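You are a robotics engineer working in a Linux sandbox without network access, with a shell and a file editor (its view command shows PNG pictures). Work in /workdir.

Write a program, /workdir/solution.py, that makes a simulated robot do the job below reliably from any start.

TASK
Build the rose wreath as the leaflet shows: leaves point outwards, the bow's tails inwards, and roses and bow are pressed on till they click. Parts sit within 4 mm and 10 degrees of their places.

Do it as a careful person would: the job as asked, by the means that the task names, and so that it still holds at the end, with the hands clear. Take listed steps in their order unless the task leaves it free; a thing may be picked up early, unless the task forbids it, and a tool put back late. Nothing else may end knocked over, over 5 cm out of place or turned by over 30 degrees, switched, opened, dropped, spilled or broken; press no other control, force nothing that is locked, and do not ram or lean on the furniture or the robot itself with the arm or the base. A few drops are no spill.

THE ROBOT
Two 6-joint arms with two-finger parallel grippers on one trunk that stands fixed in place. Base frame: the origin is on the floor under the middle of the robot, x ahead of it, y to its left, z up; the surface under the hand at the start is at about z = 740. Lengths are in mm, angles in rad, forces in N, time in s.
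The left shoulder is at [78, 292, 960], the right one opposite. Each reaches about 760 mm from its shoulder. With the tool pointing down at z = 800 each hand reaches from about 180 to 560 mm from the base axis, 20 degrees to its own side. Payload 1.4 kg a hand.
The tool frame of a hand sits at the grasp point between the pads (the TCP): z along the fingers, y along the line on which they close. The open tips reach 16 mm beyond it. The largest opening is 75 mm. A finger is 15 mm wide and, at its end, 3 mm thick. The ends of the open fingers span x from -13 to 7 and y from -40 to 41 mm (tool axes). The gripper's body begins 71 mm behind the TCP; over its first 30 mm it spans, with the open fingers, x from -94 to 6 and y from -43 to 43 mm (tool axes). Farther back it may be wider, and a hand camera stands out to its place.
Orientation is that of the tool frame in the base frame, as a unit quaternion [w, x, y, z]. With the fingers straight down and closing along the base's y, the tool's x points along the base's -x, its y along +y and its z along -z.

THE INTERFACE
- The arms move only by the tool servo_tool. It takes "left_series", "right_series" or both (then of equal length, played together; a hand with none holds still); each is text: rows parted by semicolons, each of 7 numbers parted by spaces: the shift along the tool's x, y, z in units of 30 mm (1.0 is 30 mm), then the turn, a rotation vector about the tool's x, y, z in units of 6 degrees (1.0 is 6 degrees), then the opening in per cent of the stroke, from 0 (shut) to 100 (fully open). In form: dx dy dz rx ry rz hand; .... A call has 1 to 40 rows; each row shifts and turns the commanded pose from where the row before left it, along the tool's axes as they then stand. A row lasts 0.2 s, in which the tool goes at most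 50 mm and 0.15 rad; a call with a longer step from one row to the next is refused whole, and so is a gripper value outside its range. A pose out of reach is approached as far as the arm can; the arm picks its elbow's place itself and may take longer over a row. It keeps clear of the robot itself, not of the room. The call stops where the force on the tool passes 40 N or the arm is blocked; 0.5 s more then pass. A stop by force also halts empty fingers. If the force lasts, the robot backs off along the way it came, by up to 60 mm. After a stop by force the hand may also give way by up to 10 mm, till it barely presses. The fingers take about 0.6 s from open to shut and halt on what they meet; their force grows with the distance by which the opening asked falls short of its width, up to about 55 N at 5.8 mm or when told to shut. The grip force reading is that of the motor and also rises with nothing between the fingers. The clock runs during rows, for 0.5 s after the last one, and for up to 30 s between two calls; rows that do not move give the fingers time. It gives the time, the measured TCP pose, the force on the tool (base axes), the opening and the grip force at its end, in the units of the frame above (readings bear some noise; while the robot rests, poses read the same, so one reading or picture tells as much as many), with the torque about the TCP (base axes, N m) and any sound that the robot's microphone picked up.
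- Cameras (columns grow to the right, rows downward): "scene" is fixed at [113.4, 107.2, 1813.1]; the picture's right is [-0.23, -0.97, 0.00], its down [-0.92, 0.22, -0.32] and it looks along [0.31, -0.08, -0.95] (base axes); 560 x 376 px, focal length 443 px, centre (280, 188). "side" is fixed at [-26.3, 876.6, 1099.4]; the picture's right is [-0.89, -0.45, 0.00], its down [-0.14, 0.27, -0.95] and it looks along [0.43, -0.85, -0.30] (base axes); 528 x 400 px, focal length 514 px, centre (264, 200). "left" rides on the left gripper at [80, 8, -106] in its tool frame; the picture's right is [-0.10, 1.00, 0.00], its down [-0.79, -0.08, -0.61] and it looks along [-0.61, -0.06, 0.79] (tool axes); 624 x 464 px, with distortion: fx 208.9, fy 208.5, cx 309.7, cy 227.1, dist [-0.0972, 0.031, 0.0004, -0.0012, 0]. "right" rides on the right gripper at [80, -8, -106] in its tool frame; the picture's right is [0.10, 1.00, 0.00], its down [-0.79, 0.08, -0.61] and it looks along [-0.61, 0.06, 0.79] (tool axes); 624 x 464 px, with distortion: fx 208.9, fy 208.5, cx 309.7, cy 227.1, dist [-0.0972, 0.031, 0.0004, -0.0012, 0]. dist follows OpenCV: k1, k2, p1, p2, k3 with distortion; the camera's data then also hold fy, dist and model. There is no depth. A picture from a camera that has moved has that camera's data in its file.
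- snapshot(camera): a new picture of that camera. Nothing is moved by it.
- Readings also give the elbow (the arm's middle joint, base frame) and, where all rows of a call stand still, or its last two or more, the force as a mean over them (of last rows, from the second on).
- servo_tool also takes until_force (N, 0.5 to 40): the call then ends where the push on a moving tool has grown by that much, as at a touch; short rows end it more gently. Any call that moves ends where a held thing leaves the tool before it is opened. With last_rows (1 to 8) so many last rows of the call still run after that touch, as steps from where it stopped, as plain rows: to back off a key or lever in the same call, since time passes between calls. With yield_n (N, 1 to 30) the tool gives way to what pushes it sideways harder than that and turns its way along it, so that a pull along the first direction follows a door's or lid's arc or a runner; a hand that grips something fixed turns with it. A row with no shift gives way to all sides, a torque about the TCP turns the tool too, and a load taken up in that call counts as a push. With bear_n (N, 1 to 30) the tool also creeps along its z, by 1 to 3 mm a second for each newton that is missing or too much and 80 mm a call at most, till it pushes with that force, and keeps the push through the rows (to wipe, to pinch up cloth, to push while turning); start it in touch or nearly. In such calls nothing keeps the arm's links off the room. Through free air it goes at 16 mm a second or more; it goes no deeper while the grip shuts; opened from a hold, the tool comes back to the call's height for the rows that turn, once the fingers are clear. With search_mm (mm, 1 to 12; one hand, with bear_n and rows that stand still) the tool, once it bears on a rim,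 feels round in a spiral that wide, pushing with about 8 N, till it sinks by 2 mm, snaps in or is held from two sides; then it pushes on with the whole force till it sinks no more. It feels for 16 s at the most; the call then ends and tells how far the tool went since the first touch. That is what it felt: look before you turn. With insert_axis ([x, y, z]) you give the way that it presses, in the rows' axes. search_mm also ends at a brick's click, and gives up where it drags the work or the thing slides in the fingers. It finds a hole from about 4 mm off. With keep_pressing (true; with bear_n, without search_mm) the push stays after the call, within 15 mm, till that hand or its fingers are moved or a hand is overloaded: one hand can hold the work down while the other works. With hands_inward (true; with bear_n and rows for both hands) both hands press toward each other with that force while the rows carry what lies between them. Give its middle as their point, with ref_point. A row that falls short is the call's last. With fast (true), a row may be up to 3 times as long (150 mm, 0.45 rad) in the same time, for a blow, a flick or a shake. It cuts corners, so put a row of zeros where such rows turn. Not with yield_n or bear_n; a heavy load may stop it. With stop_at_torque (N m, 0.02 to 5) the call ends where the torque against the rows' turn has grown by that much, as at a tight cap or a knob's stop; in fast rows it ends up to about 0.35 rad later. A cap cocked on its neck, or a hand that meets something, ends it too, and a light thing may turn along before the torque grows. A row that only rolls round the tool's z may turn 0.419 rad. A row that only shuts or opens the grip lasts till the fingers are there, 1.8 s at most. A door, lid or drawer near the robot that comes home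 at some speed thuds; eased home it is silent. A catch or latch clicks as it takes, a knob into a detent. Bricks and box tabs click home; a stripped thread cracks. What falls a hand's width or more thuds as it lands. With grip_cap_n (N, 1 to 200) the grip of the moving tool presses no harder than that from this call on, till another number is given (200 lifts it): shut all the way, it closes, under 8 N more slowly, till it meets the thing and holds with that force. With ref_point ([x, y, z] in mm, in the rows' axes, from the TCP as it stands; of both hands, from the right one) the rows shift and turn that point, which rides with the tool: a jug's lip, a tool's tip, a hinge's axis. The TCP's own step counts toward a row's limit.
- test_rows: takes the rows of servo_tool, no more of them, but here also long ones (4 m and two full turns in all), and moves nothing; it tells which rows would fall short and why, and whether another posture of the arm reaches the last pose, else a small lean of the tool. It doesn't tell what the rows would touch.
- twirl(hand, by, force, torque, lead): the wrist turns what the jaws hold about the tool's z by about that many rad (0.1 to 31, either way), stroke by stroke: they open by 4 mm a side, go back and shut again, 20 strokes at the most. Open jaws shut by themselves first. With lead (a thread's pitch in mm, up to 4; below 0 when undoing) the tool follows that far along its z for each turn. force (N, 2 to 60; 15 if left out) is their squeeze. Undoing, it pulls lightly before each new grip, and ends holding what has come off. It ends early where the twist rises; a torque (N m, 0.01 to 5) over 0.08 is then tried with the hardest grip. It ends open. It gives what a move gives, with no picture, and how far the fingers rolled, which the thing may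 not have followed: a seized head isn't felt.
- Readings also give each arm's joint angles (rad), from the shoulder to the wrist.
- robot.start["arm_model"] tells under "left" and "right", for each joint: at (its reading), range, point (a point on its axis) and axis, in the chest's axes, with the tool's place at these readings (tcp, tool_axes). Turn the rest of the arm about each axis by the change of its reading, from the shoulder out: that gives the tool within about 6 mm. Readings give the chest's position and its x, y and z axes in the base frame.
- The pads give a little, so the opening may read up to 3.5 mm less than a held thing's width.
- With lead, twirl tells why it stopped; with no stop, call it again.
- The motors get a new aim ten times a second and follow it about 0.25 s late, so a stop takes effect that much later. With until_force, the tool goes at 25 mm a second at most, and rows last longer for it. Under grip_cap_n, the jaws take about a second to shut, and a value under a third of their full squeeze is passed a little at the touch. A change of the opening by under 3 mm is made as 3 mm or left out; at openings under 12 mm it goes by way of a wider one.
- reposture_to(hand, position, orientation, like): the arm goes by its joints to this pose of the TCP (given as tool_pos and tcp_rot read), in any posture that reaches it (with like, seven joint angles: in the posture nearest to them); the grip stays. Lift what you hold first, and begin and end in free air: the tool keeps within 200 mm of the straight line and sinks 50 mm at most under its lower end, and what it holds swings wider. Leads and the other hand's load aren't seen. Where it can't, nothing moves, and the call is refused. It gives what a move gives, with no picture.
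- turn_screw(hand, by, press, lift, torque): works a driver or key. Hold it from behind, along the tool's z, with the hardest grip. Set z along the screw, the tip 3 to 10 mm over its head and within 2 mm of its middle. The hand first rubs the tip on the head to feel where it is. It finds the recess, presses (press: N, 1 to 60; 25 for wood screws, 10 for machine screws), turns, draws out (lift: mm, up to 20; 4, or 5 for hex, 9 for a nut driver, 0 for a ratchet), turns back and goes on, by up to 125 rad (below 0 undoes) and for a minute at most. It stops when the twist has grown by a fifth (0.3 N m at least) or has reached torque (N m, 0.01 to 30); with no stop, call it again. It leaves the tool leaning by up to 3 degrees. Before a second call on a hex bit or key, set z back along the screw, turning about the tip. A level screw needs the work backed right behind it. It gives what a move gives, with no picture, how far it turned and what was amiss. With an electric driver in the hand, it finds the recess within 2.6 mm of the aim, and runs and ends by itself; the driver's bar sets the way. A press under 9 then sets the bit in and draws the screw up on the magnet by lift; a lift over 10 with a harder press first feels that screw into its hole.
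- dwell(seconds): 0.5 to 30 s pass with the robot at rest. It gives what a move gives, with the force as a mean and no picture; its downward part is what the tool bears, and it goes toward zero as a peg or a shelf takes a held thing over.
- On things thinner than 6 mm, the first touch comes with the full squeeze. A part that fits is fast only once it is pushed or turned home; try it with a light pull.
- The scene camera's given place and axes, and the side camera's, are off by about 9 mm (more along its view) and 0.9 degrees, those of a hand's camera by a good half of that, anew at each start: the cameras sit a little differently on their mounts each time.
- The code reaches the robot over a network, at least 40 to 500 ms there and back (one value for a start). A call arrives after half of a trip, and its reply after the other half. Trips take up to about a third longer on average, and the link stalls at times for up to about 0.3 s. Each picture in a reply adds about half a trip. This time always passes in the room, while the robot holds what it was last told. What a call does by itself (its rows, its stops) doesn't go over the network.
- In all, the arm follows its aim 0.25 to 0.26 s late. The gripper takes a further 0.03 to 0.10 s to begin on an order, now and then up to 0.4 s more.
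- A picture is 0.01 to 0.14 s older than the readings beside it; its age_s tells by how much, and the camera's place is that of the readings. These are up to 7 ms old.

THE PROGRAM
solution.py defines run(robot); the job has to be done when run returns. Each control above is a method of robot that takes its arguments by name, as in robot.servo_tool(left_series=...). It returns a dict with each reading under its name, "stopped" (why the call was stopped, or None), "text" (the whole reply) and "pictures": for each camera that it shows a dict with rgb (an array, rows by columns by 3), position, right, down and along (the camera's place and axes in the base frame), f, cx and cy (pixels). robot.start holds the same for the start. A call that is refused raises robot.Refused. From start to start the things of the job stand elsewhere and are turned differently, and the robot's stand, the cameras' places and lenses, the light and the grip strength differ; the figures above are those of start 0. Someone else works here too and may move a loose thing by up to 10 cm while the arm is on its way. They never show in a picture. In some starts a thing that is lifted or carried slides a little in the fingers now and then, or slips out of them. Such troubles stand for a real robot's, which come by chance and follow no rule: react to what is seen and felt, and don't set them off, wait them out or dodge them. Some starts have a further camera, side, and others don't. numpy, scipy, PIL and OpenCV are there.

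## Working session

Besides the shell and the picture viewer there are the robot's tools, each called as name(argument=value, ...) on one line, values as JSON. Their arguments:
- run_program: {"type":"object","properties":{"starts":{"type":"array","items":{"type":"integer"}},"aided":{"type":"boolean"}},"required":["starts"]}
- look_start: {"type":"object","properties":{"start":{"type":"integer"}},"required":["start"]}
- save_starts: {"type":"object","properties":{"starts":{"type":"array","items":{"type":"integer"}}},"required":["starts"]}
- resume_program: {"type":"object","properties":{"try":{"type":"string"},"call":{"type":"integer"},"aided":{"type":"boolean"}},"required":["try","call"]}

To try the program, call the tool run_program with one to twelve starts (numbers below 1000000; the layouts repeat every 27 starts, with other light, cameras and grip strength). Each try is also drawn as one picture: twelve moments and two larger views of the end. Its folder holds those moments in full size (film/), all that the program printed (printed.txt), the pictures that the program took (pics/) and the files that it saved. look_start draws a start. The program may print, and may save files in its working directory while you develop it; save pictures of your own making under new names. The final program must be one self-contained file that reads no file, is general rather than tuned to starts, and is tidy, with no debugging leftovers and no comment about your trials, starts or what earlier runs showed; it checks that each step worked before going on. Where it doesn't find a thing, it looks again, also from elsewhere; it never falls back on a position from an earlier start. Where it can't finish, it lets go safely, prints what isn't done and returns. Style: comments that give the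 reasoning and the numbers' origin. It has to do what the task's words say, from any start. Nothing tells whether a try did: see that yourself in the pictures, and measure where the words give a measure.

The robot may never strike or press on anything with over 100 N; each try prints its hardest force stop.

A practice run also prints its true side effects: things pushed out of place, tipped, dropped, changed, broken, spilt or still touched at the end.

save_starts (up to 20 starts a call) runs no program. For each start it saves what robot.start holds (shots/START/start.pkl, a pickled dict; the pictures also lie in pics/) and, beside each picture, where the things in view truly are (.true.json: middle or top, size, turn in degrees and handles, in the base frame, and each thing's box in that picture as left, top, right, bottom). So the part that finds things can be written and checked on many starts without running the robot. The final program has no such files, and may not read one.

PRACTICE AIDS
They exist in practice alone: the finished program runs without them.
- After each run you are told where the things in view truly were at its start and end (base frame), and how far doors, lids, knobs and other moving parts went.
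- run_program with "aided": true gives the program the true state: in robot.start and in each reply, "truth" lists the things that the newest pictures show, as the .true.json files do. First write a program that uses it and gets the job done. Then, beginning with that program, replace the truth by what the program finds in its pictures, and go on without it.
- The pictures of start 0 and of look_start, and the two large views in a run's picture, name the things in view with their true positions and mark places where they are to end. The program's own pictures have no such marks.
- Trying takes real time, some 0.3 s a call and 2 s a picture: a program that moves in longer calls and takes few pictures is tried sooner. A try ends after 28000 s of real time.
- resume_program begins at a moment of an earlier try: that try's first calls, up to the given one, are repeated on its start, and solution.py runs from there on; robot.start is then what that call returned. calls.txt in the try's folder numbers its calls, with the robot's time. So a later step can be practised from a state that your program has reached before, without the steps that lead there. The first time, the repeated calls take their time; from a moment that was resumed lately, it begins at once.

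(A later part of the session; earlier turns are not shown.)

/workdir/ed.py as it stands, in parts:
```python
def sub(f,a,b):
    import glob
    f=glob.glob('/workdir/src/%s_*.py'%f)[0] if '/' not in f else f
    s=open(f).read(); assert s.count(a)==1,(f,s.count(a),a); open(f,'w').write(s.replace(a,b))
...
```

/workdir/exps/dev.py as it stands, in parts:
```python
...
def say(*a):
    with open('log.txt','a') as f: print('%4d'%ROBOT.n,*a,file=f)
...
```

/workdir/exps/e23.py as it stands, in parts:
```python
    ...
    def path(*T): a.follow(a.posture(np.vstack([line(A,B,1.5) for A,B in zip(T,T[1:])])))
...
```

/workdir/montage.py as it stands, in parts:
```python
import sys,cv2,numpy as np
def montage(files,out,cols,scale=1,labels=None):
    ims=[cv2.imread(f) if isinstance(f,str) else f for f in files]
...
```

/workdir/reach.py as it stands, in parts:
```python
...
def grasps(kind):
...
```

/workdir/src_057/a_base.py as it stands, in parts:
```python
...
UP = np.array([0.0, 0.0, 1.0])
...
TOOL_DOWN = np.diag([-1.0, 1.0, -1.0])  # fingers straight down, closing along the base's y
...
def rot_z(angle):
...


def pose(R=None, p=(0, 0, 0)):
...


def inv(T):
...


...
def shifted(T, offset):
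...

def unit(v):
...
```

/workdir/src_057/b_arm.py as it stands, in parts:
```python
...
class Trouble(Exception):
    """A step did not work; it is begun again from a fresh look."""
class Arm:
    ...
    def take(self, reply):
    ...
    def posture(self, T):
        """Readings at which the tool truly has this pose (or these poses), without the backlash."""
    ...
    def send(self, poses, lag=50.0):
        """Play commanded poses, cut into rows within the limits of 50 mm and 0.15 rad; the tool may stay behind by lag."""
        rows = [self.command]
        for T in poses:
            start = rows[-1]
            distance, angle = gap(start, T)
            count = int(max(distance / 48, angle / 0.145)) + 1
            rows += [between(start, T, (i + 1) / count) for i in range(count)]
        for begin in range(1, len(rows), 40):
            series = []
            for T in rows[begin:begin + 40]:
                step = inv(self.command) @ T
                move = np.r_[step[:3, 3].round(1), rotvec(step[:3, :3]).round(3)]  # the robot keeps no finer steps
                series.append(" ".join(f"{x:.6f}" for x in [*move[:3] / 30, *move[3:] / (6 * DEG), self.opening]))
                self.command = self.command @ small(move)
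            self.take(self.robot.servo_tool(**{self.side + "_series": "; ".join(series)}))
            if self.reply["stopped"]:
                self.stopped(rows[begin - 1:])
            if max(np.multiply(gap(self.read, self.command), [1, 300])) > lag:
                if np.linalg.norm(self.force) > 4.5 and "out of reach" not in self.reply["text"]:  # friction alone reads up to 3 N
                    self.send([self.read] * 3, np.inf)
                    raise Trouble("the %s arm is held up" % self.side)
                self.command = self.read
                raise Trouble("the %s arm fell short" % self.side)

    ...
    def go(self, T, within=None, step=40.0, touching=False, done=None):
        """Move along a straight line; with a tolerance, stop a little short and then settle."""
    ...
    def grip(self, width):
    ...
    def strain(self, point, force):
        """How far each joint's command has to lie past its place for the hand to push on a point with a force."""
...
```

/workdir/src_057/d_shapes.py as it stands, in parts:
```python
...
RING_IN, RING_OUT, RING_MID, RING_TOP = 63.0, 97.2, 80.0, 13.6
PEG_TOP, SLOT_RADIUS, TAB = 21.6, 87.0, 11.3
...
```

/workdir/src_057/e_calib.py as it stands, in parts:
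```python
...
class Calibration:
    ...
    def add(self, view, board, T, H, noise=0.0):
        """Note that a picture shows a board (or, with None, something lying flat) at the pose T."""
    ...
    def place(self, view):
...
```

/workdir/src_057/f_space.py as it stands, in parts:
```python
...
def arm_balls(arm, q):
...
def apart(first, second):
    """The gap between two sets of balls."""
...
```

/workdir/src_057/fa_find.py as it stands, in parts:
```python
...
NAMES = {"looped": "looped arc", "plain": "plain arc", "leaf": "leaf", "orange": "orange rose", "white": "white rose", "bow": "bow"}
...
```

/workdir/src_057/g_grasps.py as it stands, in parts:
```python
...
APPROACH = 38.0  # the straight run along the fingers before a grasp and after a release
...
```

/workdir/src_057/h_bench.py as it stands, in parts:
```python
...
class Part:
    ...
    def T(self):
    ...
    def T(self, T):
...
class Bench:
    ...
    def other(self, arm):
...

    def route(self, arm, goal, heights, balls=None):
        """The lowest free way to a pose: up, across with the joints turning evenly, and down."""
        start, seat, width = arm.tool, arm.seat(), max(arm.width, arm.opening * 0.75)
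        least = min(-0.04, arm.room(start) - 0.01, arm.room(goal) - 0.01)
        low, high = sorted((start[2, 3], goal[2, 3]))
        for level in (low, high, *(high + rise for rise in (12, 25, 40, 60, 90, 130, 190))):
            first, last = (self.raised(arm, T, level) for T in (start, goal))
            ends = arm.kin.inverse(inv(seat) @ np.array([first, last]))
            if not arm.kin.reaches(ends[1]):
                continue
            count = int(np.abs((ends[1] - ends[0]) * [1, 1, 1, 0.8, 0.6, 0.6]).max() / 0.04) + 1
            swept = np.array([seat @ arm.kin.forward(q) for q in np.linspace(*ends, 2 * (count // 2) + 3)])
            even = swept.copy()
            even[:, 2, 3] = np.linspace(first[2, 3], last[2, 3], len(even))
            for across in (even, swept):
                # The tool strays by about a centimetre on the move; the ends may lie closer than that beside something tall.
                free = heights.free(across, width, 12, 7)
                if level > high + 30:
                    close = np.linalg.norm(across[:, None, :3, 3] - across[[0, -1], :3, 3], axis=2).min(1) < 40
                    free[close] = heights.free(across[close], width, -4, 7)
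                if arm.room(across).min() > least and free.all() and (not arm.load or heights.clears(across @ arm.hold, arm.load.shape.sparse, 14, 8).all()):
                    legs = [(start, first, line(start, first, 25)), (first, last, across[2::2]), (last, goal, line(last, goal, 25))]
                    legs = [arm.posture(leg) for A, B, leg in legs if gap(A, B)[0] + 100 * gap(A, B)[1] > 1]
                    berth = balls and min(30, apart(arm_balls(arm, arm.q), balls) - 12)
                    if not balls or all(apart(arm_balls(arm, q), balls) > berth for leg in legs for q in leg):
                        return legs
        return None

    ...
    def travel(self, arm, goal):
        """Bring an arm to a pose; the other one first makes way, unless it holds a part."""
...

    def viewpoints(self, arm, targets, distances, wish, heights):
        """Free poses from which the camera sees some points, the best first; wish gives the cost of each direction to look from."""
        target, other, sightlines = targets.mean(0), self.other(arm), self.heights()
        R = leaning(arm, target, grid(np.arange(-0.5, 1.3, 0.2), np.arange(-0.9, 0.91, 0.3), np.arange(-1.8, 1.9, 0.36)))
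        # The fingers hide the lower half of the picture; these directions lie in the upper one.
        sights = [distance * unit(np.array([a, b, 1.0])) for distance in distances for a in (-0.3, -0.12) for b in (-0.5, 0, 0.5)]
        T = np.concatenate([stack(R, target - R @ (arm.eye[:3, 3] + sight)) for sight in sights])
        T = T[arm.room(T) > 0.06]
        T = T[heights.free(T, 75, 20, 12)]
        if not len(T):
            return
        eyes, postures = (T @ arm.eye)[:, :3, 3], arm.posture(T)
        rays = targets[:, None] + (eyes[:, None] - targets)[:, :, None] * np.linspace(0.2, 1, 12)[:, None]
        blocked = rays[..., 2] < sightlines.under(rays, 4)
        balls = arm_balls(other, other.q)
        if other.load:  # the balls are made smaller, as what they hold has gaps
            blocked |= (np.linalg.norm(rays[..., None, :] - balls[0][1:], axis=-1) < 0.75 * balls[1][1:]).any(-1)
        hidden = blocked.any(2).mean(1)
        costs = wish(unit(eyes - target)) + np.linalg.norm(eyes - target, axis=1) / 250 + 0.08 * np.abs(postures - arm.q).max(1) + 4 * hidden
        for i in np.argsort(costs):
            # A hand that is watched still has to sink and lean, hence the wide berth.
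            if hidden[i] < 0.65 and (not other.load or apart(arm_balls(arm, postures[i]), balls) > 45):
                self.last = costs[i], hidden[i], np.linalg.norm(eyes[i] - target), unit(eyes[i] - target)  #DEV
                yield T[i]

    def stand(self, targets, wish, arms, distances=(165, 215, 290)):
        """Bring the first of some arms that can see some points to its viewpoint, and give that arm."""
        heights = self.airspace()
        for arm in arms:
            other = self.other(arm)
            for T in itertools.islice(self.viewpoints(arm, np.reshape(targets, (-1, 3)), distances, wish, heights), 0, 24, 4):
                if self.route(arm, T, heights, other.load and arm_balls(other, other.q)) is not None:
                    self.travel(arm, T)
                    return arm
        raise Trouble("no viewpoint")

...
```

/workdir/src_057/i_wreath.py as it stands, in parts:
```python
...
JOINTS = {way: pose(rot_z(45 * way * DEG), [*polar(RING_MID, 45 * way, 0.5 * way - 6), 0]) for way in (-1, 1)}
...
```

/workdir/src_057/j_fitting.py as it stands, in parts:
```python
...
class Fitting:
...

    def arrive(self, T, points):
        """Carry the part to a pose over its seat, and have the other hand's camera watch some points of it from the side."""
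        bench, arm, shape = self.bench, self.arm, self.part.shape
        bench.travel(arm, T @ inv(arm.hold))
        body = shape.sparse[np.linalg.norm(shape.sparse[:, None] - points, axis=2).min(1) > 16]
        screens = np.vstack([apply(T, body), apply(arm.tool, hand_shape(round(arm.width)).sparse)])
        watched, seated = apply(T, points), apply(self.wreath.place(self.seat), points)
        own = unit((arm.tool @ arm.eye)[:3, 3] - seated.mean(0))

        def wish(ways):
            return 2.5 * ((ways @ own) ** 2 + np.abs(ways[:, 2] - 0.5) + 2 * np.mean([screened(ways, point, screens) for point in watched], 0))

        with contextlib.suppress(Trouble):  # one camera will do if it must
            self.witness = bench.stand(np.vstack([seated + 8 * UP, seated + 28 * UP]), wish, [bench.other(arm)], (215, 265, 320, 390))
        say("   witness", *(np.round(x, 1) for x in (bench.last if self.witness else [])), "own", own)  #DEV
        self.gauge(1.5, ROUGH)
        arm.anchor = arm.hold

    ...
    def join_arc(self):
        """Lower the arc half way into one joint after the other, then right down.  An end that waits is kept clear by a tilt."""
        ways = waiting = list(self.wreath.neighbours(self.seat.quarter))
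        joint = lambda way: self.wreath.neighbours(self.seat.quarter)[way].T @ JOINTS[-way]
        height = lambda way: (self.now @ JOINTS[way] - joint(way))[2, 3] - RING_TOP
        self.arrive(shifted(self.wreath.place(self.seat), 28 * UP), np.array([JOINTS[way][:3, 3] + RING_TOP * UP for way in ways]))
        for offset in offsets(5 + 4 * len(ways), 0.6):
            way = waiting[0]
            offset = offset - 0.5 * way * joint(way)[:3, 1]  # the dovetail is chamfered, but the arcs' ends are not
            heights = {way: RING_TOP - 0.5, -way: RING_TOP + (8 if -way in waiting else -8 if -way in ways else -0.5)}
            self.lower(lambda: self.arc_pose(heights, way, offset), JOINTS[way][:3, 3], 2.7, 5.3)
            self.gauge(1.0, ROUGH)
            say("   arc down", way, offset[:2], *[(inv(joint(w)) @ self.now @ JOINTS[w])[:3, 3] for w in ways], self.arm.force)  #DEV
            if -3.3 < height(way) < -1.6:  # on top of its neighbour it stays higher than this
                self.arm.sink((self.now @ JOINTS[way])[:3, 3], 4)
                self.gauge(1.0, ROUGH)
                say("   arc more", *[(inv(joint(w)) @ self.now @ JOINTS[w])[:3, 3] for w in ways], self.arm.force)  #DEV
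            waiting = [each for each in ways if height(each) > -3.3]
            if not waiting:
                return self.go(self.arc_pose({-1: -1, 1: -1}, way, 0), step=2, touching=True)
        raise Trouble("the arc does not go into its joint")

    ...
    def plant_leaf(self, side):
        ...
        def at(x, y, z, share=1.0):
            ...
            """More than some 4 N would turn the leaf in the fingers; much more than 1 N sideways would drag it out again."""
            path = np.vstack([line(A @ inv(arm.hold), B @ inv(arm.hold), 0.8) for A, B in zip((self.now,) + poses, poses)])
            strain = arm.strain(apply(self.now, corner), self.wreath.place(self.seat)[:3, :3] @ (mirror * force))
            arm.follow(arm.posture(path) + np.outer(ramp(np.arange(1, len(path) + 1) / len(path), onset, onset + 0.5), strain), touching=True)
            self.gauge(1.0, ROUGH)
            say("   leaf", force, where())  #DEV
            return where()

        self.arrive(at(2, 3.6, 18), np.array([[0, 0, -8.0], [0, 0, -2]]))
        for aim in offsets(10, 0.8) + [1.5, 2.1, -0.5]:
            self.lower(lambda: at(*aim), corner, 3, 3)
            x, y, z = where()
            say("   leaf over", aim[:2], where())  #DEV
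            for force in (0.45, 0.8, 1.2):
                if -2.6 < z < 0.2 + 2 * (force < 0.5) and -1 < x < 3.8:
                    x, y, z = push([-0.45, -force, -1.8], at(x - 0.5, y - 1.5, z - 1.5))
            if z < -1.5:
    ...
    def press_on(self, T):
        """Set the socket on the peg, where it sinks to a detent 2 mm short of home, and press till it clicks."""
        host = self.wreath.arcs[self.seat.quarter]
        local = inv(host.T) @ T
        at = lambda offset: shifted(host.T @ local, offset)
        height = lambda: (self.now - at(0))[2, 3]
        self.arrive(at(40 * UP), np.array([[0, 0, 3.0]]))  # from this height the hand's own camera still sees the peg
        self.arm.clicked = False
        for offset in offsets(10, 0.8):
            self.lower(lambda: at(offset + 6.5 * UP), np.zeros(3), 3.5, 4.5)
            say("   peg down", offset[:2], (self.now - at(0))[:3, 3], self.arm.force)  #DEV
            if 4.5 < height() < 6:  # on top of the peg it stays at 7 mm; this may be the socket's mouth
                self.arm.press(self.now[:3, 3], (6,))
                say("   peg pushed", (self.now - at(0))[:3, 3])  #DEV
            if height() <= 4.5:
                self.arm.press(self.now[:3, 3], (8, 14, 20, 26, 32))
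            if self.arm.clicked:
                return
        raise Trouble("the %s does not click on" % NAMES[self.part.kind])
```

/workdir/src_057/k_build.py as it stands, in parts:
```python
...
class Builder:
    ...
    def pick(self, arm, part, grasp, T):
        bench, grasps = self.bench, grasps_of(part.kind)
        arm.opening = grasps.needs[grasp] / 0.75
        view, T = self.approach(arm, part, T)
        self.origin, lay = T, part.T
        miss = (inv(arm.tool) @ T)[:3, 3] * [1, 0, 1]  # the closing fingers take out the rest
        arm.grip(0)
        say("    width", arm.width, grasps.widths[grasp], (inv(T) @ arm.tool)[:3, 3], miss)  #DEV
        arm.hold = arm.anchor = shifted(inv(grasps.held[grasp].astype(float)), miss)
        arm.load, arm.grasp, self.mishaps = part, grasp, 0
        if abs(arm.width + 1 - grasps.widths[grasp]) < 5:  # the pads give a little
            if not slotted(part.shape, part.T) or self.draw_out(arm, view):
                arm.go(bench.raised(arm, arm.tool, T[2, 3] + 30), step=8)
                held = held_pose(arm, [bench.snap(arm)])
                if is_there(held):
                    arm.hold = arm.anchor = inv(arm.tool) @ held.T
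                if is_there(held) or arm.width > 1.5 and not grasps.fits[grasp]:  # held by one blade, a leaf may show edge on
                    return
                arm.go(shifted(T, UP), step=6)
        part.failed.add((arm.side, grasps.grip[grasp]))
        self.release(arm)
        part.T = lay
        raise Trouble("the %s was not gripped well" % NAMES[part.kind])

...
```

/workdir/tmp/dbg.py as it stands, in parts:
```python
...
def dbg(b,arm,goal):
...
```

```bash
cd /workdir && cat src/c_vision.py && cat exps/dev.py && cat build.py
```

```text
# ---------------------------------------------------------------- pictures

PAINTS = ("green", "red", "orange", "white")
ROUGH, FINE = (8, 5, 3, 2, 2), (5, 3, 2, 2)  # how far from an outline edges are looked for, in pixels, round by round


def ramp(x, zero, one):
    return np.clip((x - zero) / (one - zero), 0, 1)


def camera_pose(picture):
    axes = np.array([picture["right"], picture["down"], picture["along"]]).T
    return pose(Rotation.from_matrix(axes).as_matrix(), picture["position"])


def sample(image, pixels):
    """An image's values between its pixels."""
    flat = np.reshape(pixels, (-1, 2)).astype(np.float32)
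    width = min(max(len(flat), 1), 4096)
    padded = np.resize(flat, (len(flat) // width + 1, width, 2))
    values = cv2.remap(image, padded, None, cv2.INTER_LINEAR, borderMode=cv2.BORDER_REPLICATE)
    return values.reshape(-1, *image.shape[2:])[:len(flat)].reshape(np.shape(pixels)[:-1] + image.shape[2:]).astype(np.float32)


class View:
    """One picture, the pose of its camera, and how much each pixel looks like each material."""

    def __init__(self, picture, T=None, wood=(0.19, -0.33), board=0.63):
        self.picture, self.rgb = picture, picture["rgb"]
        self.size = np.array(self.rgb.shape[1::-1])
        self.focal = np.array([picture["f"], picture.get("fy", picture["f"])])
        self.centre = np.array([picture["cx"], picture["cy"]])
        self.dist = np.array(picture.get("dist", [0] * 5), float)
        self.T = camera_pose(picture) if T is None else T
        self.hidden = np.zeros(self.rgb.shape[:2], np.uint8)
        # Log colour ratios do not change with brightness; the bare table top sets their zero, which removes the cast.
        log = np.log(cv2.GaussianBlur(self.rgb.astype(np.float32), (0, 0), 0.6) + 5)
        red, blue, light = log[..., 0] - log[..., 1], log[..., 2] - log[..., 1], log[..., 1]
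        table = (red > 0.04) & (red < 0.4) & (red - blue > 0.3) & (blue > -0.75) & (light > 4.2)
        self.wood = (np.median(red[table]), np.median(blue[table])) if table.mean() > 0.03 else wood
        self.tint = (np.dstack([red - self.wood[0], blue - self.wood[1], light]) * 4096).astype(np.int16)
        self.board = board  # how much bluer than the table a board is
        self.paints = {}

    def like(self, names, pixels):
        """For each material named, how much these pixels look like it, from 0 to 1."""
        red, blue, light = np.moveaxis(sample(self.tint, pixels) / 4096, -1, 0)
        green = lambda: ramp(red + 0.45 * np.clip(blue, 0, 1), -0.12, -0.36)
        grey = lambda: ramp(blue, 0.12, 0.26) * ramp(np.abs(red + 0.2), 0.3, 0.17) * ramp(light, 3.3, 3.9)
        rules = {
            "green": green,
            "orange": lambda: ramp(red, 0.15, 0.45) * ramp(blue, -0.1, -0.5),
            "red": lambda: ramp(red, 0.3, 0.7) * ramp(blue, -0.1, 0.15),
            "grey": grey,
            "white": lambda: grey() * ramp(blue - red - self.board, -0.025, -0.07),
            "wood": lambda: ramp(np.hypot(red, blue), 0.22, 0.12),
            "table": lambda: ramp(np.hypot(red, blue), 0.16, 0.08),  # the same, for its sunny and shady parts alike, but strictly
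            "brass": lambda: ramp(red - blue, -0.25, 0.3),
            # The rest only serve to find edges along a row of pixels.
            "black": lambda: -light,
            "greens": lambda: green() * (1 + ramp(red, -0.7, -1.15)),  # a leaf's is deeper than an arc's
            "dark": lambda: ramp(light - light.max(-1, keepdims=True), -0.25, -0.7),
            "any": lambda: np.stack([(blue - red) / 0.16, light / 0.9, red / 0.5], -1)}
        return [rules[name]() for name in names]

    def board_tints(self, points):
        """How much bluer than the table the grey at these points is."""
        pixels, seen = self.sees(points)
        red, blue, _ = sample(self.tint, pixels).T / 4096
        return (blue - red)[seen & (self.like(["grey"], pixels)[0] > 0.9)]

    def paint(self, name):
        """The same for the whole picture, from 0 to 255."""
        if name not in self.paints:
            self.paints[name] = (255 * self.like([name], np.indices(self.size).T)[0]).astype(np.uint8)
        return self.paints[name]

    def pixels(self, local):
        """Pixels of points given in the camera's own frame."""
        xy = local[..., :2] / np.maximum(local[..., 2:], 1.0)
        x, y = xy[..., 0], xy[..., 1]
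        r2 = np.minimum(x * x + y * y, 6.0)
        k1, k2, p1, p2, _ = self.dist
        bent = xy * (1 + r2 * (k1 + k2 * r2))[..., None]
        bent += np.stack([2 * p1 * x * y + p2 * (r2 + 2 * x * x), p1 * (r2 + 2 * y * y) + 2 * p2 * x * y], -1)
        return bent * self.focal + self.centre

    def project(self, points):
        return self.pixels((np.asarray(points, float) - self.T[:3, 3]) @ self.T[:3, :3])

    def rays(self, pixels):
        K = np.array([[self.focal[0], 0, self.centre[0]], [0, self.focal[1], self.centre[1]], [0, 0, 1]])
        xy = cv2.undistortPointsIter(np.reshape(pixels, (-1, 1, 2)).astype(float), K, self.dist, None, None,
                                     (cv2.TERM_CRITERIA_COUNT, 20, 0))[:, 0]
        return unit(np.c_[xy, np.ones(len(xy))] @ self.T[:3, :3].T)

    def on_plane(self, pixels, height):
        rays = self.rays(pixels)
        return self.T[:3, 3] + rays * ((height - self.T[2, 3]) / np.minimum(rays[:, 2:], -1e-3))

    def inside(self, pixels, border=2):
        return ((pixels > border) & (pixels < self.size - 1 - border)).all(-1)

    def shows(self, pixels, border=2):
        return self.inside(pixels, border) & (sample(self.hidden, pixels) == 0)

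    def sees(self, points):
        """The pixels of points, and whether the picture shows them."""
        local = (np.asarray(points, np.float32) - self.T[:3, 3].astype(np.float32)) @ self.T[:3, :3].astype(np.float32)
        pixels = self.pixels(local)
        return pixels, self.shows(pixels) & (local[..., 2] > 20)

    def behind(self, things):
        """A copy in which these shapes, each with its pose, count as hidden."""
        view, cover = copy.copy(self), np.zeros_like(self.hidden)
        for shape, T in things:
            shape.draw(self, T, cover, value=255)
        view.hidden = self.hidden | cv2.dilate(cover, cv2.getStructuringElement(cv2.MORPH_ELLIPSE, (5, 5)))
        return view


def thin(points, spacing):
    return points[np.unique(np.round(points / spacing), axis=0, return_index=True)[1]]


class Shape:
    """A rigid thing as triangle meshes, each of one material, from which its outline in any view follows."""

    def __init__(self, pieces, spacing=2.0):
        self.materials = sorted({material for material, _, _ in pieces})
        self.convex = len(pieces) == 1
        offsets = np.cumsum([0] + [len(points) for _, points, _ in pieces])
        self.vertices = np.vstack([points for _, points, _ in pieces]).astype(float)
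        self.faces = np.vstack([np.array(faces) + offset for (_, _, faces), offset in zip(pieces, offsets)])
        self.face_material = np.concatenate([[self.materials.index(m)] * len(faces) for m, _, faces in pieces])
        self.inlaid = np.isin(np.array(self.materials)[self.face_material], ["brass", "dark"])  # always seen on top
        self.painted = np.isin(np.array(self.materials)[self.face_material], PAINTS)
        corners = self.vertices[self.faces]
        self.middles = corners.mean(1)
        crossed = np.cross(corners[:, 1] - corners[:, 0], corners[:, 2] - corners[:, 0])
        self.normals, self.areas = unit(crossed), np.linalg.norm(crossed, axis=1) / 2
        sides = {}
        for face, triangle in enumerate(self.faces):
            for a, b in zip(triangle, np.roll(triangle, 1)):
                sides.setdefault((min(a, b), max(a, b)), []).append(face)
        marks = []  # points along every edge that can be an outline: an open border or a fold
        for (a, b), faces in sides.items():
            if len(faces) == 1 or self.normals[faces[0]] @ self.normals[faces[1]] < 0.9999:
                count = max(1, round(np.linalg.norm(self.vertices[a] - self.vertices[b]) / spacing))
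                marks += [(a, b, (i + 0.5) / count, faces[0], faces[-1]) for i in range(count)]
        a, b, share, first, second = (np.array(column) for column in zip(*marks))
        along = self.vertices[b] - self.vertices[a]
        self.marks, self.mark_faces = self.vertices[a] + along * share[:, None], np.c_[first, second]
        self.tangents = unit(along)
        self.lengths = np.linalg.norm(along, axis=1) / np.maximum(1, np.round(np.linalg.norm(along, axis=1) / spacing))
        self.middle = (self.vertices.min(0) + self.vertices.max(0)) / 2

    def surface(self):
        """Points about 1.5 mm apart all over the faces."""
        points = [self.vertices]
        for a, b, c in self.vertices[self.faces]:
            count = int(max(np.linalg.norm(b - a), np.linalg.norm(c - a))) + 1
            u, v = np.mgrid[:count + 1, :count + 1].reshape(2, -1, 1) / count
            points.append((a + u * (b - a) + v * (c - a))[(u + v)[:, 0] < 1.001])
        return thin(np.vstack(points), 1.5)

    def sparse(self):
        return thin(self.surface, 5.0)

    def size(self):
        return np.linalg.norm(self.sparse - self.middle, axis=1).mean()

    def corners(self):
        """The corners of the coloured faces, and from each the way into the thing."""
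        corners = thin(self.vertices[np.unique(self.faces[self.painted])], 6)
        return corners, unit(np.array([self.surface[np.linalg.norm(self.surface - corner, axis=1) < 6].mean(0) - corner for corner in corners]))

    def spots(self):
        """For each coloured material, points spread evenly over its faces."""
        areas = self.areas * self.painted
        faces = np.searchsorted(np.cumsum(areas), (np.arange(70) + 0.5) / 70 * areas.sum())
        points = np.einsum("nk,nki->ni", np.random.default_rng(0).dirichlet([0.7] * 3, 70), self.vertices[self.faces[faces]])
        return {self.materials[m]: points[self.face_material[faces] == m] for m in np.unique(self.face_material[faces])}

    def draw(self, view, T, image, corner=(0, 0), scale=1.0, value=None):
        """Paint the shape, far faces first; a pixel gets its material's number, counted from 1."""
        local = apply(inv(view.T) @ T, self.vertices)
        pixels = np.clip((view.pixels(local) - corner) * scale * 16, -1e5, 1e5).round().astype(np.int32)[self.faces]
        depth = np.linalg.norm(local, axis=1)[self.faces].mean(1)
        order = np.argsort(self.inlaid * 1000.0 - depth)
        for face in order[(local[:, 2] > 5)[self.faces[order]].all(1)]:
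            cv2.fillConvexPoly(image, pixels[face], value or int(self.face_material[face]) + 1, cv2.LINE_8, 4)
        return image

    def outline(self, view, T):
        """Visible outline marks: their numbers, pixels, outward normals and materials."""
        to_camera = inv(view.T) @ T
        eye = inv(to_camera)[:3, 3]
        facing = (((eye - self.middles) * self.normals).sum(1) > 0)[self.mark_faces]
        chosen = np.flatnonzero((facing[:, 0] != facing[:, 1]) | (self.mark_faces[:, 0] == self.mark_faces[:, 1]))
        local = apply(to_camera, self.marks[chosen])
        pixels = view.pixels(local)
        seen = view.inside(pixels) & (local[:, 2] > 15)
        chosen, local, pixels = chosen[seen], local[seen], pixels[seen]
        if not len(chosen):
            return chosen, pixels, pixels, chosen
        faces = self.mark_faces[chosen, 0]
        tangents = self.tangents[chosen]
        along = unit(view.pixels(local + 0.1 * tangents @ to_camera[:3, :3].T) - pixels)
        normals = along[:, ::-1] * [1, -1]
        inward = unit(self.middles[faces] - self.marks[chosen]) @ to_camera[:3, :3].T
        normals *= -np.sign(((view.pixels(local + 0.1 * inward) - pixels) * normals).sum(1))[:, None]
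        materials = self.face_material[faces]
        if self.convex:
            return chosen, pixels, normals, materials
        corner, scale = pixels.min(0) - 4, 3.0
        image = self.draw(view, T, np.zeros(((pixels.max(0) + 4 - corner) * scale).astype(int)[::-1], np.uint8), corner, scale)
        inner, outer = (image[tuple(((pixels + step * normals - corner) * scale).round().astype(int).T[::-1])] for step in (-0.4, 1.0))
        seen = (inner == materials + 1) & (outer != inner)
        return chosen[seen], pixels[seen], normals[seen], materials[seen]


def find_edges(view, material, pixels, normals, reach):
    """Along each normal, the offset in pixels at which the material ends, and how clearly it does."""
    steps = np.arange(-reach - 3, reach + 3.01, 0.5)
    lines = pixels[:, None] + steps[:, None] * normals[:, None]
    values, = view.like([{"white": "any", "green": "greens"}.get(material, material)], lines)  # white hardly differs from a board
    total = np.cumsum(np.concatenate([0 * values[:, :1], values], 1), 1)
    inner, outer = (total[:, 6:-7] - total[:, :-13]) / 6, (total[:, 13:] - total[:, 7:-6]) / 6
    drop = inner - outer if values.ndim == 2 else np.minimum(np.linalg.norm(inner - outer, axis=2), 1.2) * 0.8
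    best = np.argmax(drop * np.exp(-0.5 * (steps[6:-6] / reach) ** 2), 1)
    rows = np.arange(len(best))
    offset, clear = steps[6:-6][best], drop[rows, best]
    # The exact edge is where the colours just inside and just outside are mixed half and half.
    across = np.arange(-2.5, 2.51, 0.5)
    for _ in range(2):
        colours = sample(view.rgb, pixels[:, None] + (offset[:, None] + across)[..., None] * normals[:, None])
        outside, deep, near = colours[:, -3:].mean(1), colours[:, :3].mean(1), colours[:, 2:5].mean(1)
        inside = np.where((((near - outside) ** 2 - (deep - outside) ** 2).sum(1) > 0)[:, None], near, deep)  # a stem is only two pixels wide
        contrast = ((inside - outside) ** 2).sum(1)
        mix = ((colours - outside[:, None]) * (inside - outside)[:, None]).sum(2) / np.maximum(contrast, 1)[:, None]
        offset = offset + np.clip(np.clip(mix[:, 2:-2], -0.1, 1.1).sum(1) * 0.5 - 1.75, -1, 1)
    found = pixels + offset[:, None] * normals
    free = view.shows(found, 3) & view.shows(pixels)
    return offset, ramp(clear, 0.2, 0.55) * ramp(np.sqrt(contrast), 6, 25) * free, free


def match(view, shape, T, reach):
    """Compare a shape's outline with a picture.

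    Gives for each mark its place, the gradient (pixels per mm) of its move along the normal, the offset to the
    edge found, that edge's clearness, the mark's length in pixels and whether nothing hides it."""
    chosen, pixels, normals, materials = shape.outline(view, T)
    offsets, clear, free = np.zeros(len(chosen)), np.zeros(len(chosen)), np.zeros(len(chosen), bool)
    for number in np.unique(materials):
        own = materials == number
        offsets[own], clear[own], free[own] = find_edges(view, shape.materials[number], pixels[own], normals[own], reach)
    points = apply(T, shape.marks[chosen])
    moves = (view.project(points + 0.05 * np.eye(3)[:, None]) - pixels) / 0.05
    lengths = np.linalg.norm(np.einsum("kni,nk->ni", moves, shape.tangents[chosen] @ T[:3, :3].T), axis=1) * shape.lengths[chosen]
    return points, (moves * normals).sum(2).T, offsets, clear, lengths, free


class Guess:
    """A shape's pose while it is being fitted, with the covariance of its move about a pivot away from the expected pose."""

    def __init__(self, shape, T, spread, views=(), pivot=None, trust=None, expected=None):
        self.shape, self.T, self.stiffness = shape, T, np.linalg.inv(spread)
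        self.expected = T if expected is None else expected
        self.pivot = apply(T, shape.middle) if pivot is None else pivot
        self.views, self.trust = [copy.copy(view) for view in views], trust
        self.met, self.shown = np.zeros((2, len(views)))  # outline in each picture, in pixels: on an edge, and in all

    @property
    def surprise(self):
        """How far it lies from the expected pose, in standard deviations."""
        move = twist(self.expected, self.T, self.pivot)
        return np.sqrt(move @ self.stiffness @ move)

    @property
    def share(self):
        return self.met.sum() / max(self.shown.sum(), 10)

    @property
    def best_share(self):
        """The same in the picture that shows the most of it; others may show it edge on, or against its own colour."""
        return self.met.max() / max(self.shown[self.met.argmax()], 10)


def fit(guesses, reaches, doubts=(), ties=()):
    """Move shapes till their outlines lie on the edges in their pictures, which all have in the same order.

    With doubts, one covariance for each picture, the cameras move too.  A tie is the numbers of two shapes with the same
    pivot, a frame on each and the covariance of the one in the other.  Gives what the pictures tell of the moves."""
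    cameras = [Guess(None, view.T, doubt, pivot=view.T[:3, 3]) for view, doubt in zip(guesses[0].views, doubts)]
    unknowns = guesses + cameras
    places = np.arange(6 * len(unknowns)).reshape(-1, 6)
    for reach in reaches:
        told, g = np.zeros((places.size, places.size)), np.zeros(places.size)
        for own, guess in zip(places, guesses):
            for number, view in enumerate(guess.views):
                points, moves, offsets, clear, lengths, free = match(view, guess.shape, guess.T, reach)
                lengths = np.minimum(lengths, 6) * (guess.trust(apply(inv(guess.T), points)) if guess.trust else 1)
                J, where = np.c_[moves, np.cross(points - guess.pivot, moves)], own
                if cameras:
                    J, where = np.c_[J, -moves, np.cross(moves, points - cameras[number].pivot)], np.r_[own, places[len(guesses) + number]]
                # Marks within some 20 pixels of each other err alike, hence the small weight of one pixel's length.
                weights = 0.05 * lengths * clear / ((reach / 4) ** 2 + offsets ** 2)
                told[np.ix_(where, where)] += J.T @ (J * weights[:, None])
                g[where] += J.T @ (weights * offsets)
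                guess.met[number], guess.shown[number] = lengths * clear @ np.exp(-0.5 * offsets ** 2), lengths @ free
        for i, j, first, second, play in ties:
            A, B, pivot = guesses[i].T @ first, guesses[j].T @ second, guesses[i].pivot
            weight, J = np.linalg.inv(freedoms(A, pivot) @ play @ freedoms(A, pivot).T), np.zeros((6, places.size))
            J[:, places[i]], J[:, places[j]] = np.eye(6), -np.eye(6)
            told, g = told + J.T @ weight @ J, g + J.T @ weight @ twist(A, B, pivot)
        g += np.concatenate([each.stiffness @ twist(each.T, each.expected, each.pivot) for each in unknowns])
        for each, move in zip(unknowns, np.linalg.solve(told + block_diag(*(each.stiffness for each in unknowns)), g)[places]):
            each.T = nudge(each.T, move, each.pivot)
        for guess in guesses:
            for view, camera in zip(guess.views, cameras):
                view.T = camera.T
    return told


def loose(shift, turn):
    """A covariance from the spreads of shift and turn, each one number or three."""
    return np.diag(np.r_[np.ones(3) * shift, np.ones(3) * turn] ** 2)
import pickle,time,os,json,traceback,resource
np.set_printoptions(precision=1,suppress=True,linewidth=250)
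class Counted:
    def __init__(s,r,n=0): s.r,s.n,s.start,s.Refused,s.truth=r,n,r.start,r.Refused,r.start.get('truth')
    def __getattr__(s,name):
        f=getattr(s.r,name)
        def g(**k):
            s.n+=1; r=f(**k)
            if r.get('truth'): s.truth=r['truth']
            odd=[l for l in r['text'].split('\n') if l and not re.match(r'clock|chest|stops so far|.* joints allow a turn|(left|right)_(tool_pos|tcp_rot|ft_force|ft_torque|width|grip_force|joint angles|elbow|mean force):',l)]
            if odd and name!='snapshot': say('  !!',str(odd)[:300])
            return r
        return g
ROBOT=None
def say(*a):
    with open('log.txt','a') as f: print('%4d'%ROBOT.n,*a,file=f)
def note(b,view,reply): view.picture['call']=ROBOT.n; view.picture['cam']=view.arm.side
def mark(views,tag,*items):
    with open('marks.pkl','ab') as f:
        for v in views:
            if 'call' in v.picture: pickle.dump(dict(call=v.picture['call'],cam=v.picture['cam'],T=v.T,hidden=cv2.imencode('.png',v.hidden)[1],wood=v.wood,board=v.board,tag=tag,items=[i for i in items if i[0]]),f)
class Pk(pickle.Pickler):
    def persistent_id(s,o):
        if o is ROBOT: return 'robot'
        if isinstance(o,Shape): return 'S'+next(k for k in SHAPES if SHAPES[k] is o)
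        if isinstance(o,type) and o.__module__==__name__: return 'C'+o.__name__
class Un(pickle.Unpickler):
    def persistent_load(s,p): return ROBOT if p=='robot' else SHAPES[p[1:]] if p[0]=='S' else globals()[p[1:]]
def checkpoint(b):
    import gzip
    b.bench.ground.grown={}
    with gzip.open('state%d.pkl'%ROBOT.n,'wb',1) as f: Pk(f).dump(b)
    say('--- cpu %.0f real %.0f mem %d'%(time.process_time(),time.time()-T0,resource.getrusage(0).ru_maxrss/1024))
def restore(path):
    import gzip
    b=Un(gzip.open(path,'rb')).load()
    for p in b.bench.parts: p.__dict__.setdefault('stops',[])
    for a in b.bench.arms:
        b.bench.ground.top[:54]=888
        if a.load: grasps_of(a.load.kind).opening(np.array([a.grasp]))
    return b
T0=time.time(); RESUME=None; STOP=None
def run(robot):
    global ROBOT
    cv2.setNumThreads(1)
    ROBOT=Counted(robot,RESUME[1] if RESUME else 0)
    try:
        if RESUME: b=restore('/workdir/runs/%s/state%d.pkl'%RESUME)
        else: b=Builder(ROBOT); b.survey(); say('missing',b.bench.missing())
        if STOP:
            adv=Builder.advance; Builder.advance=lambda s:not STOP(s) and adv(s)
        b.build(); checkpoint(b)
        if not STOP: b.finish(); judge(b)
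    except SystemExit: pass
    except Exception: print(traceback.format_exc()[-300:]); say(traceback.format_exc())
def verdict(things):
    """dev: judge the true end state; things = (name, centre, yaw)"""
    get=lambda n:[(np.array(c,float),y) for m,c,y in things if n in m]
    lo,pl,le,ro,bo=get('looped'),get('plain'),get('leaf'),get('rose'),get('bow'); bad=[]
    if [len(x) for x in (lo,pl,le,ro,bo)]!=[1,3,5,6,1]: return 'counts %s'%[len(x) for x in (lo,pl,le,ro,bo)]
    h=lo[0][1]+90; c=lo[0][0][:2]-polar(86.7,h,-1.6); worst=[0,0]
    arcs={0:(c,h)}
    def near(name,items,p,z,yaw):
        q,y=min(items,key=lambda i:np.linalg.norm(i[0][:2]-p)); d=np.linalg.norm(q-np.r_[p,z]); a=0 if yaw is None else abs(wrap((y-yaw)*DEG))/DEG
        worst[0]=max(worst[0],d); worst[1]=max(worst[1],a)
        if d>3.5 or a>8 or abs(q[2]-z)>1.1: bad.append('%s %.1f/%.0f z%+.0f'%(name,d,a,q[2]-z))
        return q,y
    for k in (1,2,3):
        q,y=near('arc%d'%k,pl,c+polar(69.8,h+90*k,-1.6),751,h+90*k-90); arcs[k]=(q[:2]-polar(69.8,y+90,-1.6),y+90)
    for k,a in ((0,-28.2),(0,28.2),(1,0),(2,0),(3,0)): near('leaf%d'%k,le,arcs[k][0]+polar(109.2,arcs[k][1]+a),759,arcs[k][1]+a)
    for k in (1,2,3):
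        for a in (-23.1,23.1): near('rose%d'%k,ro,arcs[k][0]+polar(80,arcs[k][1]+a),770,None)
    near('bow',bo,c+polar(62,h),769,h-90)
    return ('BAD '+', '.join(bad[:5])+' (%d)'%len(bad)) if bad else 'GOOD %.1f mm %.0f deg'%tuple(worst)
def judge(b):
    if ROBOT.truth:
        ROBOT.snapshot(camera='scene'); v=verdict([(t['name'],t['centre'],t['yaw']) for t in ROBOT.truth if re.search('arc|leaf s|wreath rose|bow',t['name'])]); say('VERDICT',v); print(v)
import glob,sys
src=''
for f in sorted(glob.glob('/workdir/src/*.py')): src+=open(f).read().rstrip('\n')+'\n\n\n'
for f in sys.argv[1:]: src+=open(f).read().rstrip('\n')+'\n\n\n'
open('/workdir/solution.py','w').write(src.rstrip('\n')+'\n')
compile(src,'solution.py','exec')
lib=''.join(open(f).read()+'\n\n' for f in sorted(glob.glob('/workdir/src/*.py')))
open('/workdir/lib.py','w').write(lib)
```

```bash
cd /workdir && export OMP_NUM_THREADS=1 && cat t_.py ed.py && python3 -c "import sys; sys.path.insert(0,'.'); __name__='__main__'; exec(open('tmp/dbg.py').read())"
```

```text
from why import *
import time
def show(run,n,xy):
    b=state(run,n) if n else last_state(run); p=min([p for p in b.bench.parts if not p.seat],key=lambda p:np.linalg.norm(p.middle[:2]-xy))
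    for a in b.bench.arms: a.load=None
    b.obstacle=None
    ways,pl=b.planner(p,True); t=time.time(); cost,arm,g,T=pl.plan(); G=pl.grasps; more=''
    if arm:
        c,_,U,seat=pl.deliver(arm,np.array([g]),G.held[[g]],np.zeros(1)); P=U@inv(G.held[g].astype(float)); more='%s g%d/%.1f lean %.0f -> %s %s yaw %.0f tilt %.0f'%(arm.side,G.grip[g],G.costs[g],180-tilt_of(T)/DEG,seat,P[:3,3].round(),heading_of(P)/DEG,tilt_of(P)/DEG)
    print(run,n,p.kind,p.middle.round(),'T%.0f yaw %.0f'%(tilt_of(p.T)/DEG,heading_of(p.T)/DEG),'seats',sorted({w[0].quarter for w in ways}),'spots',len(pl.spots),'%.1f (%.1fs)'%(cost,time.time()-t),more or why(b,p))
    return b,p,pl
if __name__=='__main__':
    for a in (('051_start7',1021,[556,-234]),('051_start7',1049,[556,-234]),('051_start7',1164,[378,-49]),('051_start7',1280,[688,-129]),('051_start5',0,[577,-96]),('051_start4',0,[735,-133])): show(*a)
def sub(f,a,b):
    import glob
    f=glob.glob('/workdir/src/%s_*.py'%f)[0] if '/' not in f else f
    s=open(f).read(); assert s.count(a)==1,(f,s.count(a),a); open(f,'w').write(s.replace(a,b))
def swap(f,start,end,new):
    import glob
    f=glob.glob('/workdir/src/%s_*.py'%f)[0]
    s=open(f).read(); assert s.count(start)==1,(f,start); a=s.index(start); b=s.index(end,a+1) if end else len(s); open(f,'w').write(s[:a]+new+s[b:])
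right at [ 579. -148.  900.] room 0.61 goal [ 200. -520.  930.] room 0.37 free start [ True] goal [ True] [ True] route False False apart 500
  900 room 0.37 .........XXXXXXXXX...
  930 room 0.37 .........XXXXXXXXX...
  970 room 0.22 .........XXXXXXXX....
  1020 room -0.08 ..........XXXXX......
  1120 room -1.80 .....................
right at [222. -56. 997.] room 0.07 goal [ 200. -520.  930.] room 0.37 free start [ True] goal [ True] [ True] route False False apart 65
  930 room 0.07 ................XX...
  997 room 0.07 .....................
  1037 room -0.55 .....................
  1087 room -1.42 .....................
  1187 room -3.68 .....................
right at [503. 189. 840.] room 0.24 goal [ 200. -520.  930.] room 0.37 free start [ True] goal [ True] [ True] route False False apart 302
  840 room 0.24 ...........XXXXXXXX..
  930 room 0.23 ...........XXXXXXXX..
  970 room 0.21 ...........XXXXXXX...
  1020 room -0.08 ...........X.XXX.....
  1120 room -1.80 .....................
```

View /workdir/tmp/a.png

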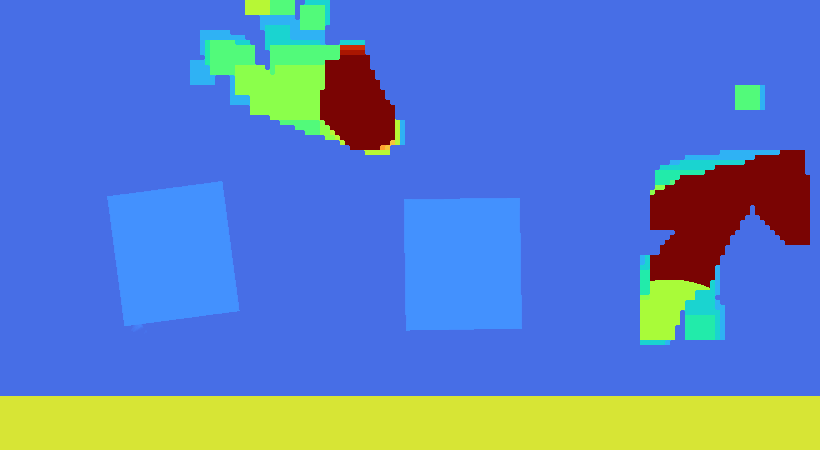

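```bash
cd /workdir && export OMP_NUM_THREADS=1 && cat > tmp/e.py <<'EOF'
from ed import *
# --- relief
sub('b','''                if np.linalg.norm(self.force) > 4.5 and "out of reach" not in self.reply["text"]:  # friction alone reads up to 3 N
''','''                behind = (self.read - self.command)[:3, 3]
                # Either something holds the hand back, and the strain is to be taken off, or the robot has cut the rows short.
                if np.linalg.norm(behind) > 25 and self.force @ unit(behind) > 4 and "out of reach" not in self.reply["text"]:
''')
# --- routes
sub('h','''    def route(self, arm, goal, heights, balls=None):
        """The lowest free way to a pose: up, across with the joints turning evenly, and down."""
        start, seat, width = arm.tool, arm.seat(), max(arm.width, arm.opening * 0.75)
''','''    def route(self, arm, goal, heights, balls=None):
        """A free way to a pose, as legs of postures; if there is no direct one, the arm draws in on the way."""
        direct = self.hop(arm, arm.tool, goal, heights, balls)
        for turn in (0, 0.6, -0.6) if direct is None else ():
            hub = pose(rot_z(turn) @ TOOL_DOWN, [*arm.kin.foot + 230 * rot_z(turn)[:2, 0], 930])
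            second = self.hop(arm, hub, goal, heights, balls)
            first = second and self.hop(arm, arm.tool, hub, heights, balls)
            if first:
                return first + second
        return direct

    def hop(self, arm, start, goal, heights, balls):
        """The lowest free way between two poses: up, across with the joints turning evenly, and down."""
        seat, width = arm.seat(), max(arm.width, arm.opening * 0.75)
''')
# --- witness
sub('h','''    def viewpoints(self, arm, targets, distances, wish, heights):
        """Free poses from which the camera sees some points, the best first; wish gives the cost of each direction to look from."""
''','''    def viewpoints(self, arm, targets, distances, wish, heights, ahead):
        """Free poses from which the camera sees some points, the best first.

        wish gives the cost of each direction to look from, and ahead the postures that the other arm is going to take."""
''')
sub('h','''        for i in np.argsort(costs):
            # A hand that is watched still has to sink and lean, hence the wide berth.
            if hidden[i] < 0.65 and (not other.load or apart(arm_balls(arm, postures[i]), balls) > 45):
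''','''        claimed = [np.concatenate(column) for column in zip(balls, *(arm_balls(other, q) for q in ahead))]
        for i in np.argsort(costs):
            if hidden[i] < 0.65 and (not other.load or apart(arm_balls(arm, postures[i]), claimed) > 32):
''')
sub('h','''distances=(165, 215, 290)):''','''distances=(165, 215, 290), ahead=()):''')
sub('h','''distances, wish, heights), 0, 24, 4)''','''distances, wish, heights, ahead), 0, 24, 4)''')
sub('j','''    def arrive(self, T, points):
        """Carry the part to a pose over its seat, and have the other hand's camera watch some points of it from the side."""
        bench, arm, shape = self.bench, self.arm, self.part.shape
        bench.travel(arm, T @ inv(arm.hold))
''','''    def arrive(self, T, points, later, force=0):
        """Carry the part to a pose over its seat, and have the other hand's camera watch some points of it from the side.

        That hand keeps clear of the part's later poses, of the command that presses it, and of the way back."""
        bench, arm, shape = self.bench, self.arm, self.part.shape
        bench.travel(arm, T @ inv(arm.hold))
        tools = np.array(later) @ inv(arm.hold)
        ahead = list(arm.posture(np.array([*tools, tools[-1] @ pose(None, [0, 0, -APPROACH])])))
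        ahead.append(ahead[-2] + arm.strain(T[:3, 3], -force * UP))
''')
sub('j','''(215, 265, 320, 390))''','''(215, 265, 320, 390), ahead)''')
sub('j','''        self.arrive(shifted(self.wreath.place(self.seat), 28 * UP), np.array([JOINTS[way][:3, 3] + RING_TOP * UP for way in ways]))
''','''        place = self.wreath.place(self.seat)
        self.arrive(shifted(place, 28 * UP), np.array([JOINTS[way][:3, 3] + RING_TOP * UP for way in ways]), [place])
''')
sub('j','''np.array([[0, 0, -8.0], [0, 0, -2]]))''','''np.array([[0, 0, -8.0], [0, 0, -2]]), [at(0, 0, -3), at(0, 0, -5, 0.5), at(0, 0, -TAB, 0)])''')
sub('j','''np.array([[0, 0, 3.0]]))  # from this height''','''np.array([[0, 0, 3.0]]), [T], 32)  # from this height''')
# --- pick
sub('k','''        arm.grip(0)
        say("    width"''','''        if np.linalg.norm(miss) > 5:  # held by its very edge, the part would fall
            part.failed.add((arm.side, grasps.grip[grasp]))
            arm.go(arm.tool @ pose(None, [0, 0, -APPROACH]), step=8)
            raise Trouble("the fingers do not get round the %s" % NAMES[part.kind])
        arm.grip(0)
        say("    width"''')
EOF
python3 -c "import sys; sys.path.insert(0,'.'); exec(open('tmp/e.py').read())" && python3 build.py exps/dev.py exps/x.py && cat seen.py | head -40; grep -h "width" runs/05[67]_*/log.txt | python3 -c "
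import sys,re,numpy as np
m=[]
for l in sys.stdin:
    v=re.findall(r'\[([^\]]*)\]',l)
    if len(v)==2: m.append([float(x) for x in v[1].split()])
m=np.array(m); n=np.linalg.norm(m,axis=1); print(len(m),np.percentile(n,[50,90,95,99])); print(m[n>3.8])"
```

```text
import sys,os
from dev import *
def marks(run):
    out=[]
    with open(f'/workdir/runs/{run}/marks.pkl','rb') as f:
        while True:
            try: out.append(pickle.load(f))
            except EOFError: return out
def picture(run,call,cam=None):
    snaps=[int(l.split()[0]) for l in open(f'/workdir/runs/{run}/calls.txt') if 'snapshot' in l]
    files=sorted(glob.glob(f'/workdir/runs/{run}/pics/*.png'),key=lambda f:int(os.path.basename(f).split('_')[0]))
    base=files[snaps.index(call)-len(snaps)][:-4]; assert cam is None or base.endswith(cam),base
    p=json.load(open(base+'.json')); p['rgb']=cv2.imread(base+'.png')[...,::-1].copy(); return p
def overlay(v,items,X,size,W=310):
    im,f=zoom(v.picture,X,size,W,v.T,True); im=gamma(im,.7)
    for sh,T in items:
        c=sh.outline(v,T)[0]
        if len(c):
            for u in f(apply(T,sh.marks[c])): cv2.circle(im,tuple((u*16).astype(int)),9,(255,0,255),-1,cv2.LINE_AA,4)
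    return im
if __name__=='__main__':
    # seen.py run size(0=auto) calls(a-b,c,...) [cols] [focus x,y,z]: zoomed overlays of marked pictures
    run=sys.argv[1]; size=float(sys.argv[2]); cols=int(sys.argv[4]) if len(sys.argv)>4 else 4; ims=[]
    spans=[[int(x) for x in s.split('-')] for s in sys.argv[3].split(',')]
    for l in {(l['call'],l['tag'][:4]):l for l in marks(run)}.values():
        if len(sys.argv)>6 and not l['tag'].startswith(sys.argv[6]): continue
        if not l['items'] or not any(s[0]<=l['call']<=s[-1] for s in spans): continue
        v=View(picture(run,l['call'],l['cam']),l['T']); k,T=l['items'][0]
        im=overlay(v,[(SHAPES[k],T) for k,T in l['items']],apply(T,eval(sys.argv[5]) if len(sys.argv)>5 and sys.argv[5]!='-' else SHAPES[k].middle),size or (190 if k in('plain','looped') else 90),1400//cols); cv2.putText(im,'%d %s %s'%(l['call'],l['cam'][0],l['tag']),(4,16),0,.5,(0,255,255),1); ims.append(im)
    montage(ims[:24],'/workdir/tmp/seen.png',cols)
551 [0.82462113 1.33416641 1.43178211 4.08457867]
[[ 1.4  0.   3.8]
 [ 4.4 -0.   0.2]
 [ 5.3  0.   1.5]
 [-1.9 -0.   3.9]
 [-1.6 -0.   5.2]
 [-8.6 -0.  -7.9]
 [ 0.4  0.  -4.1]]
```

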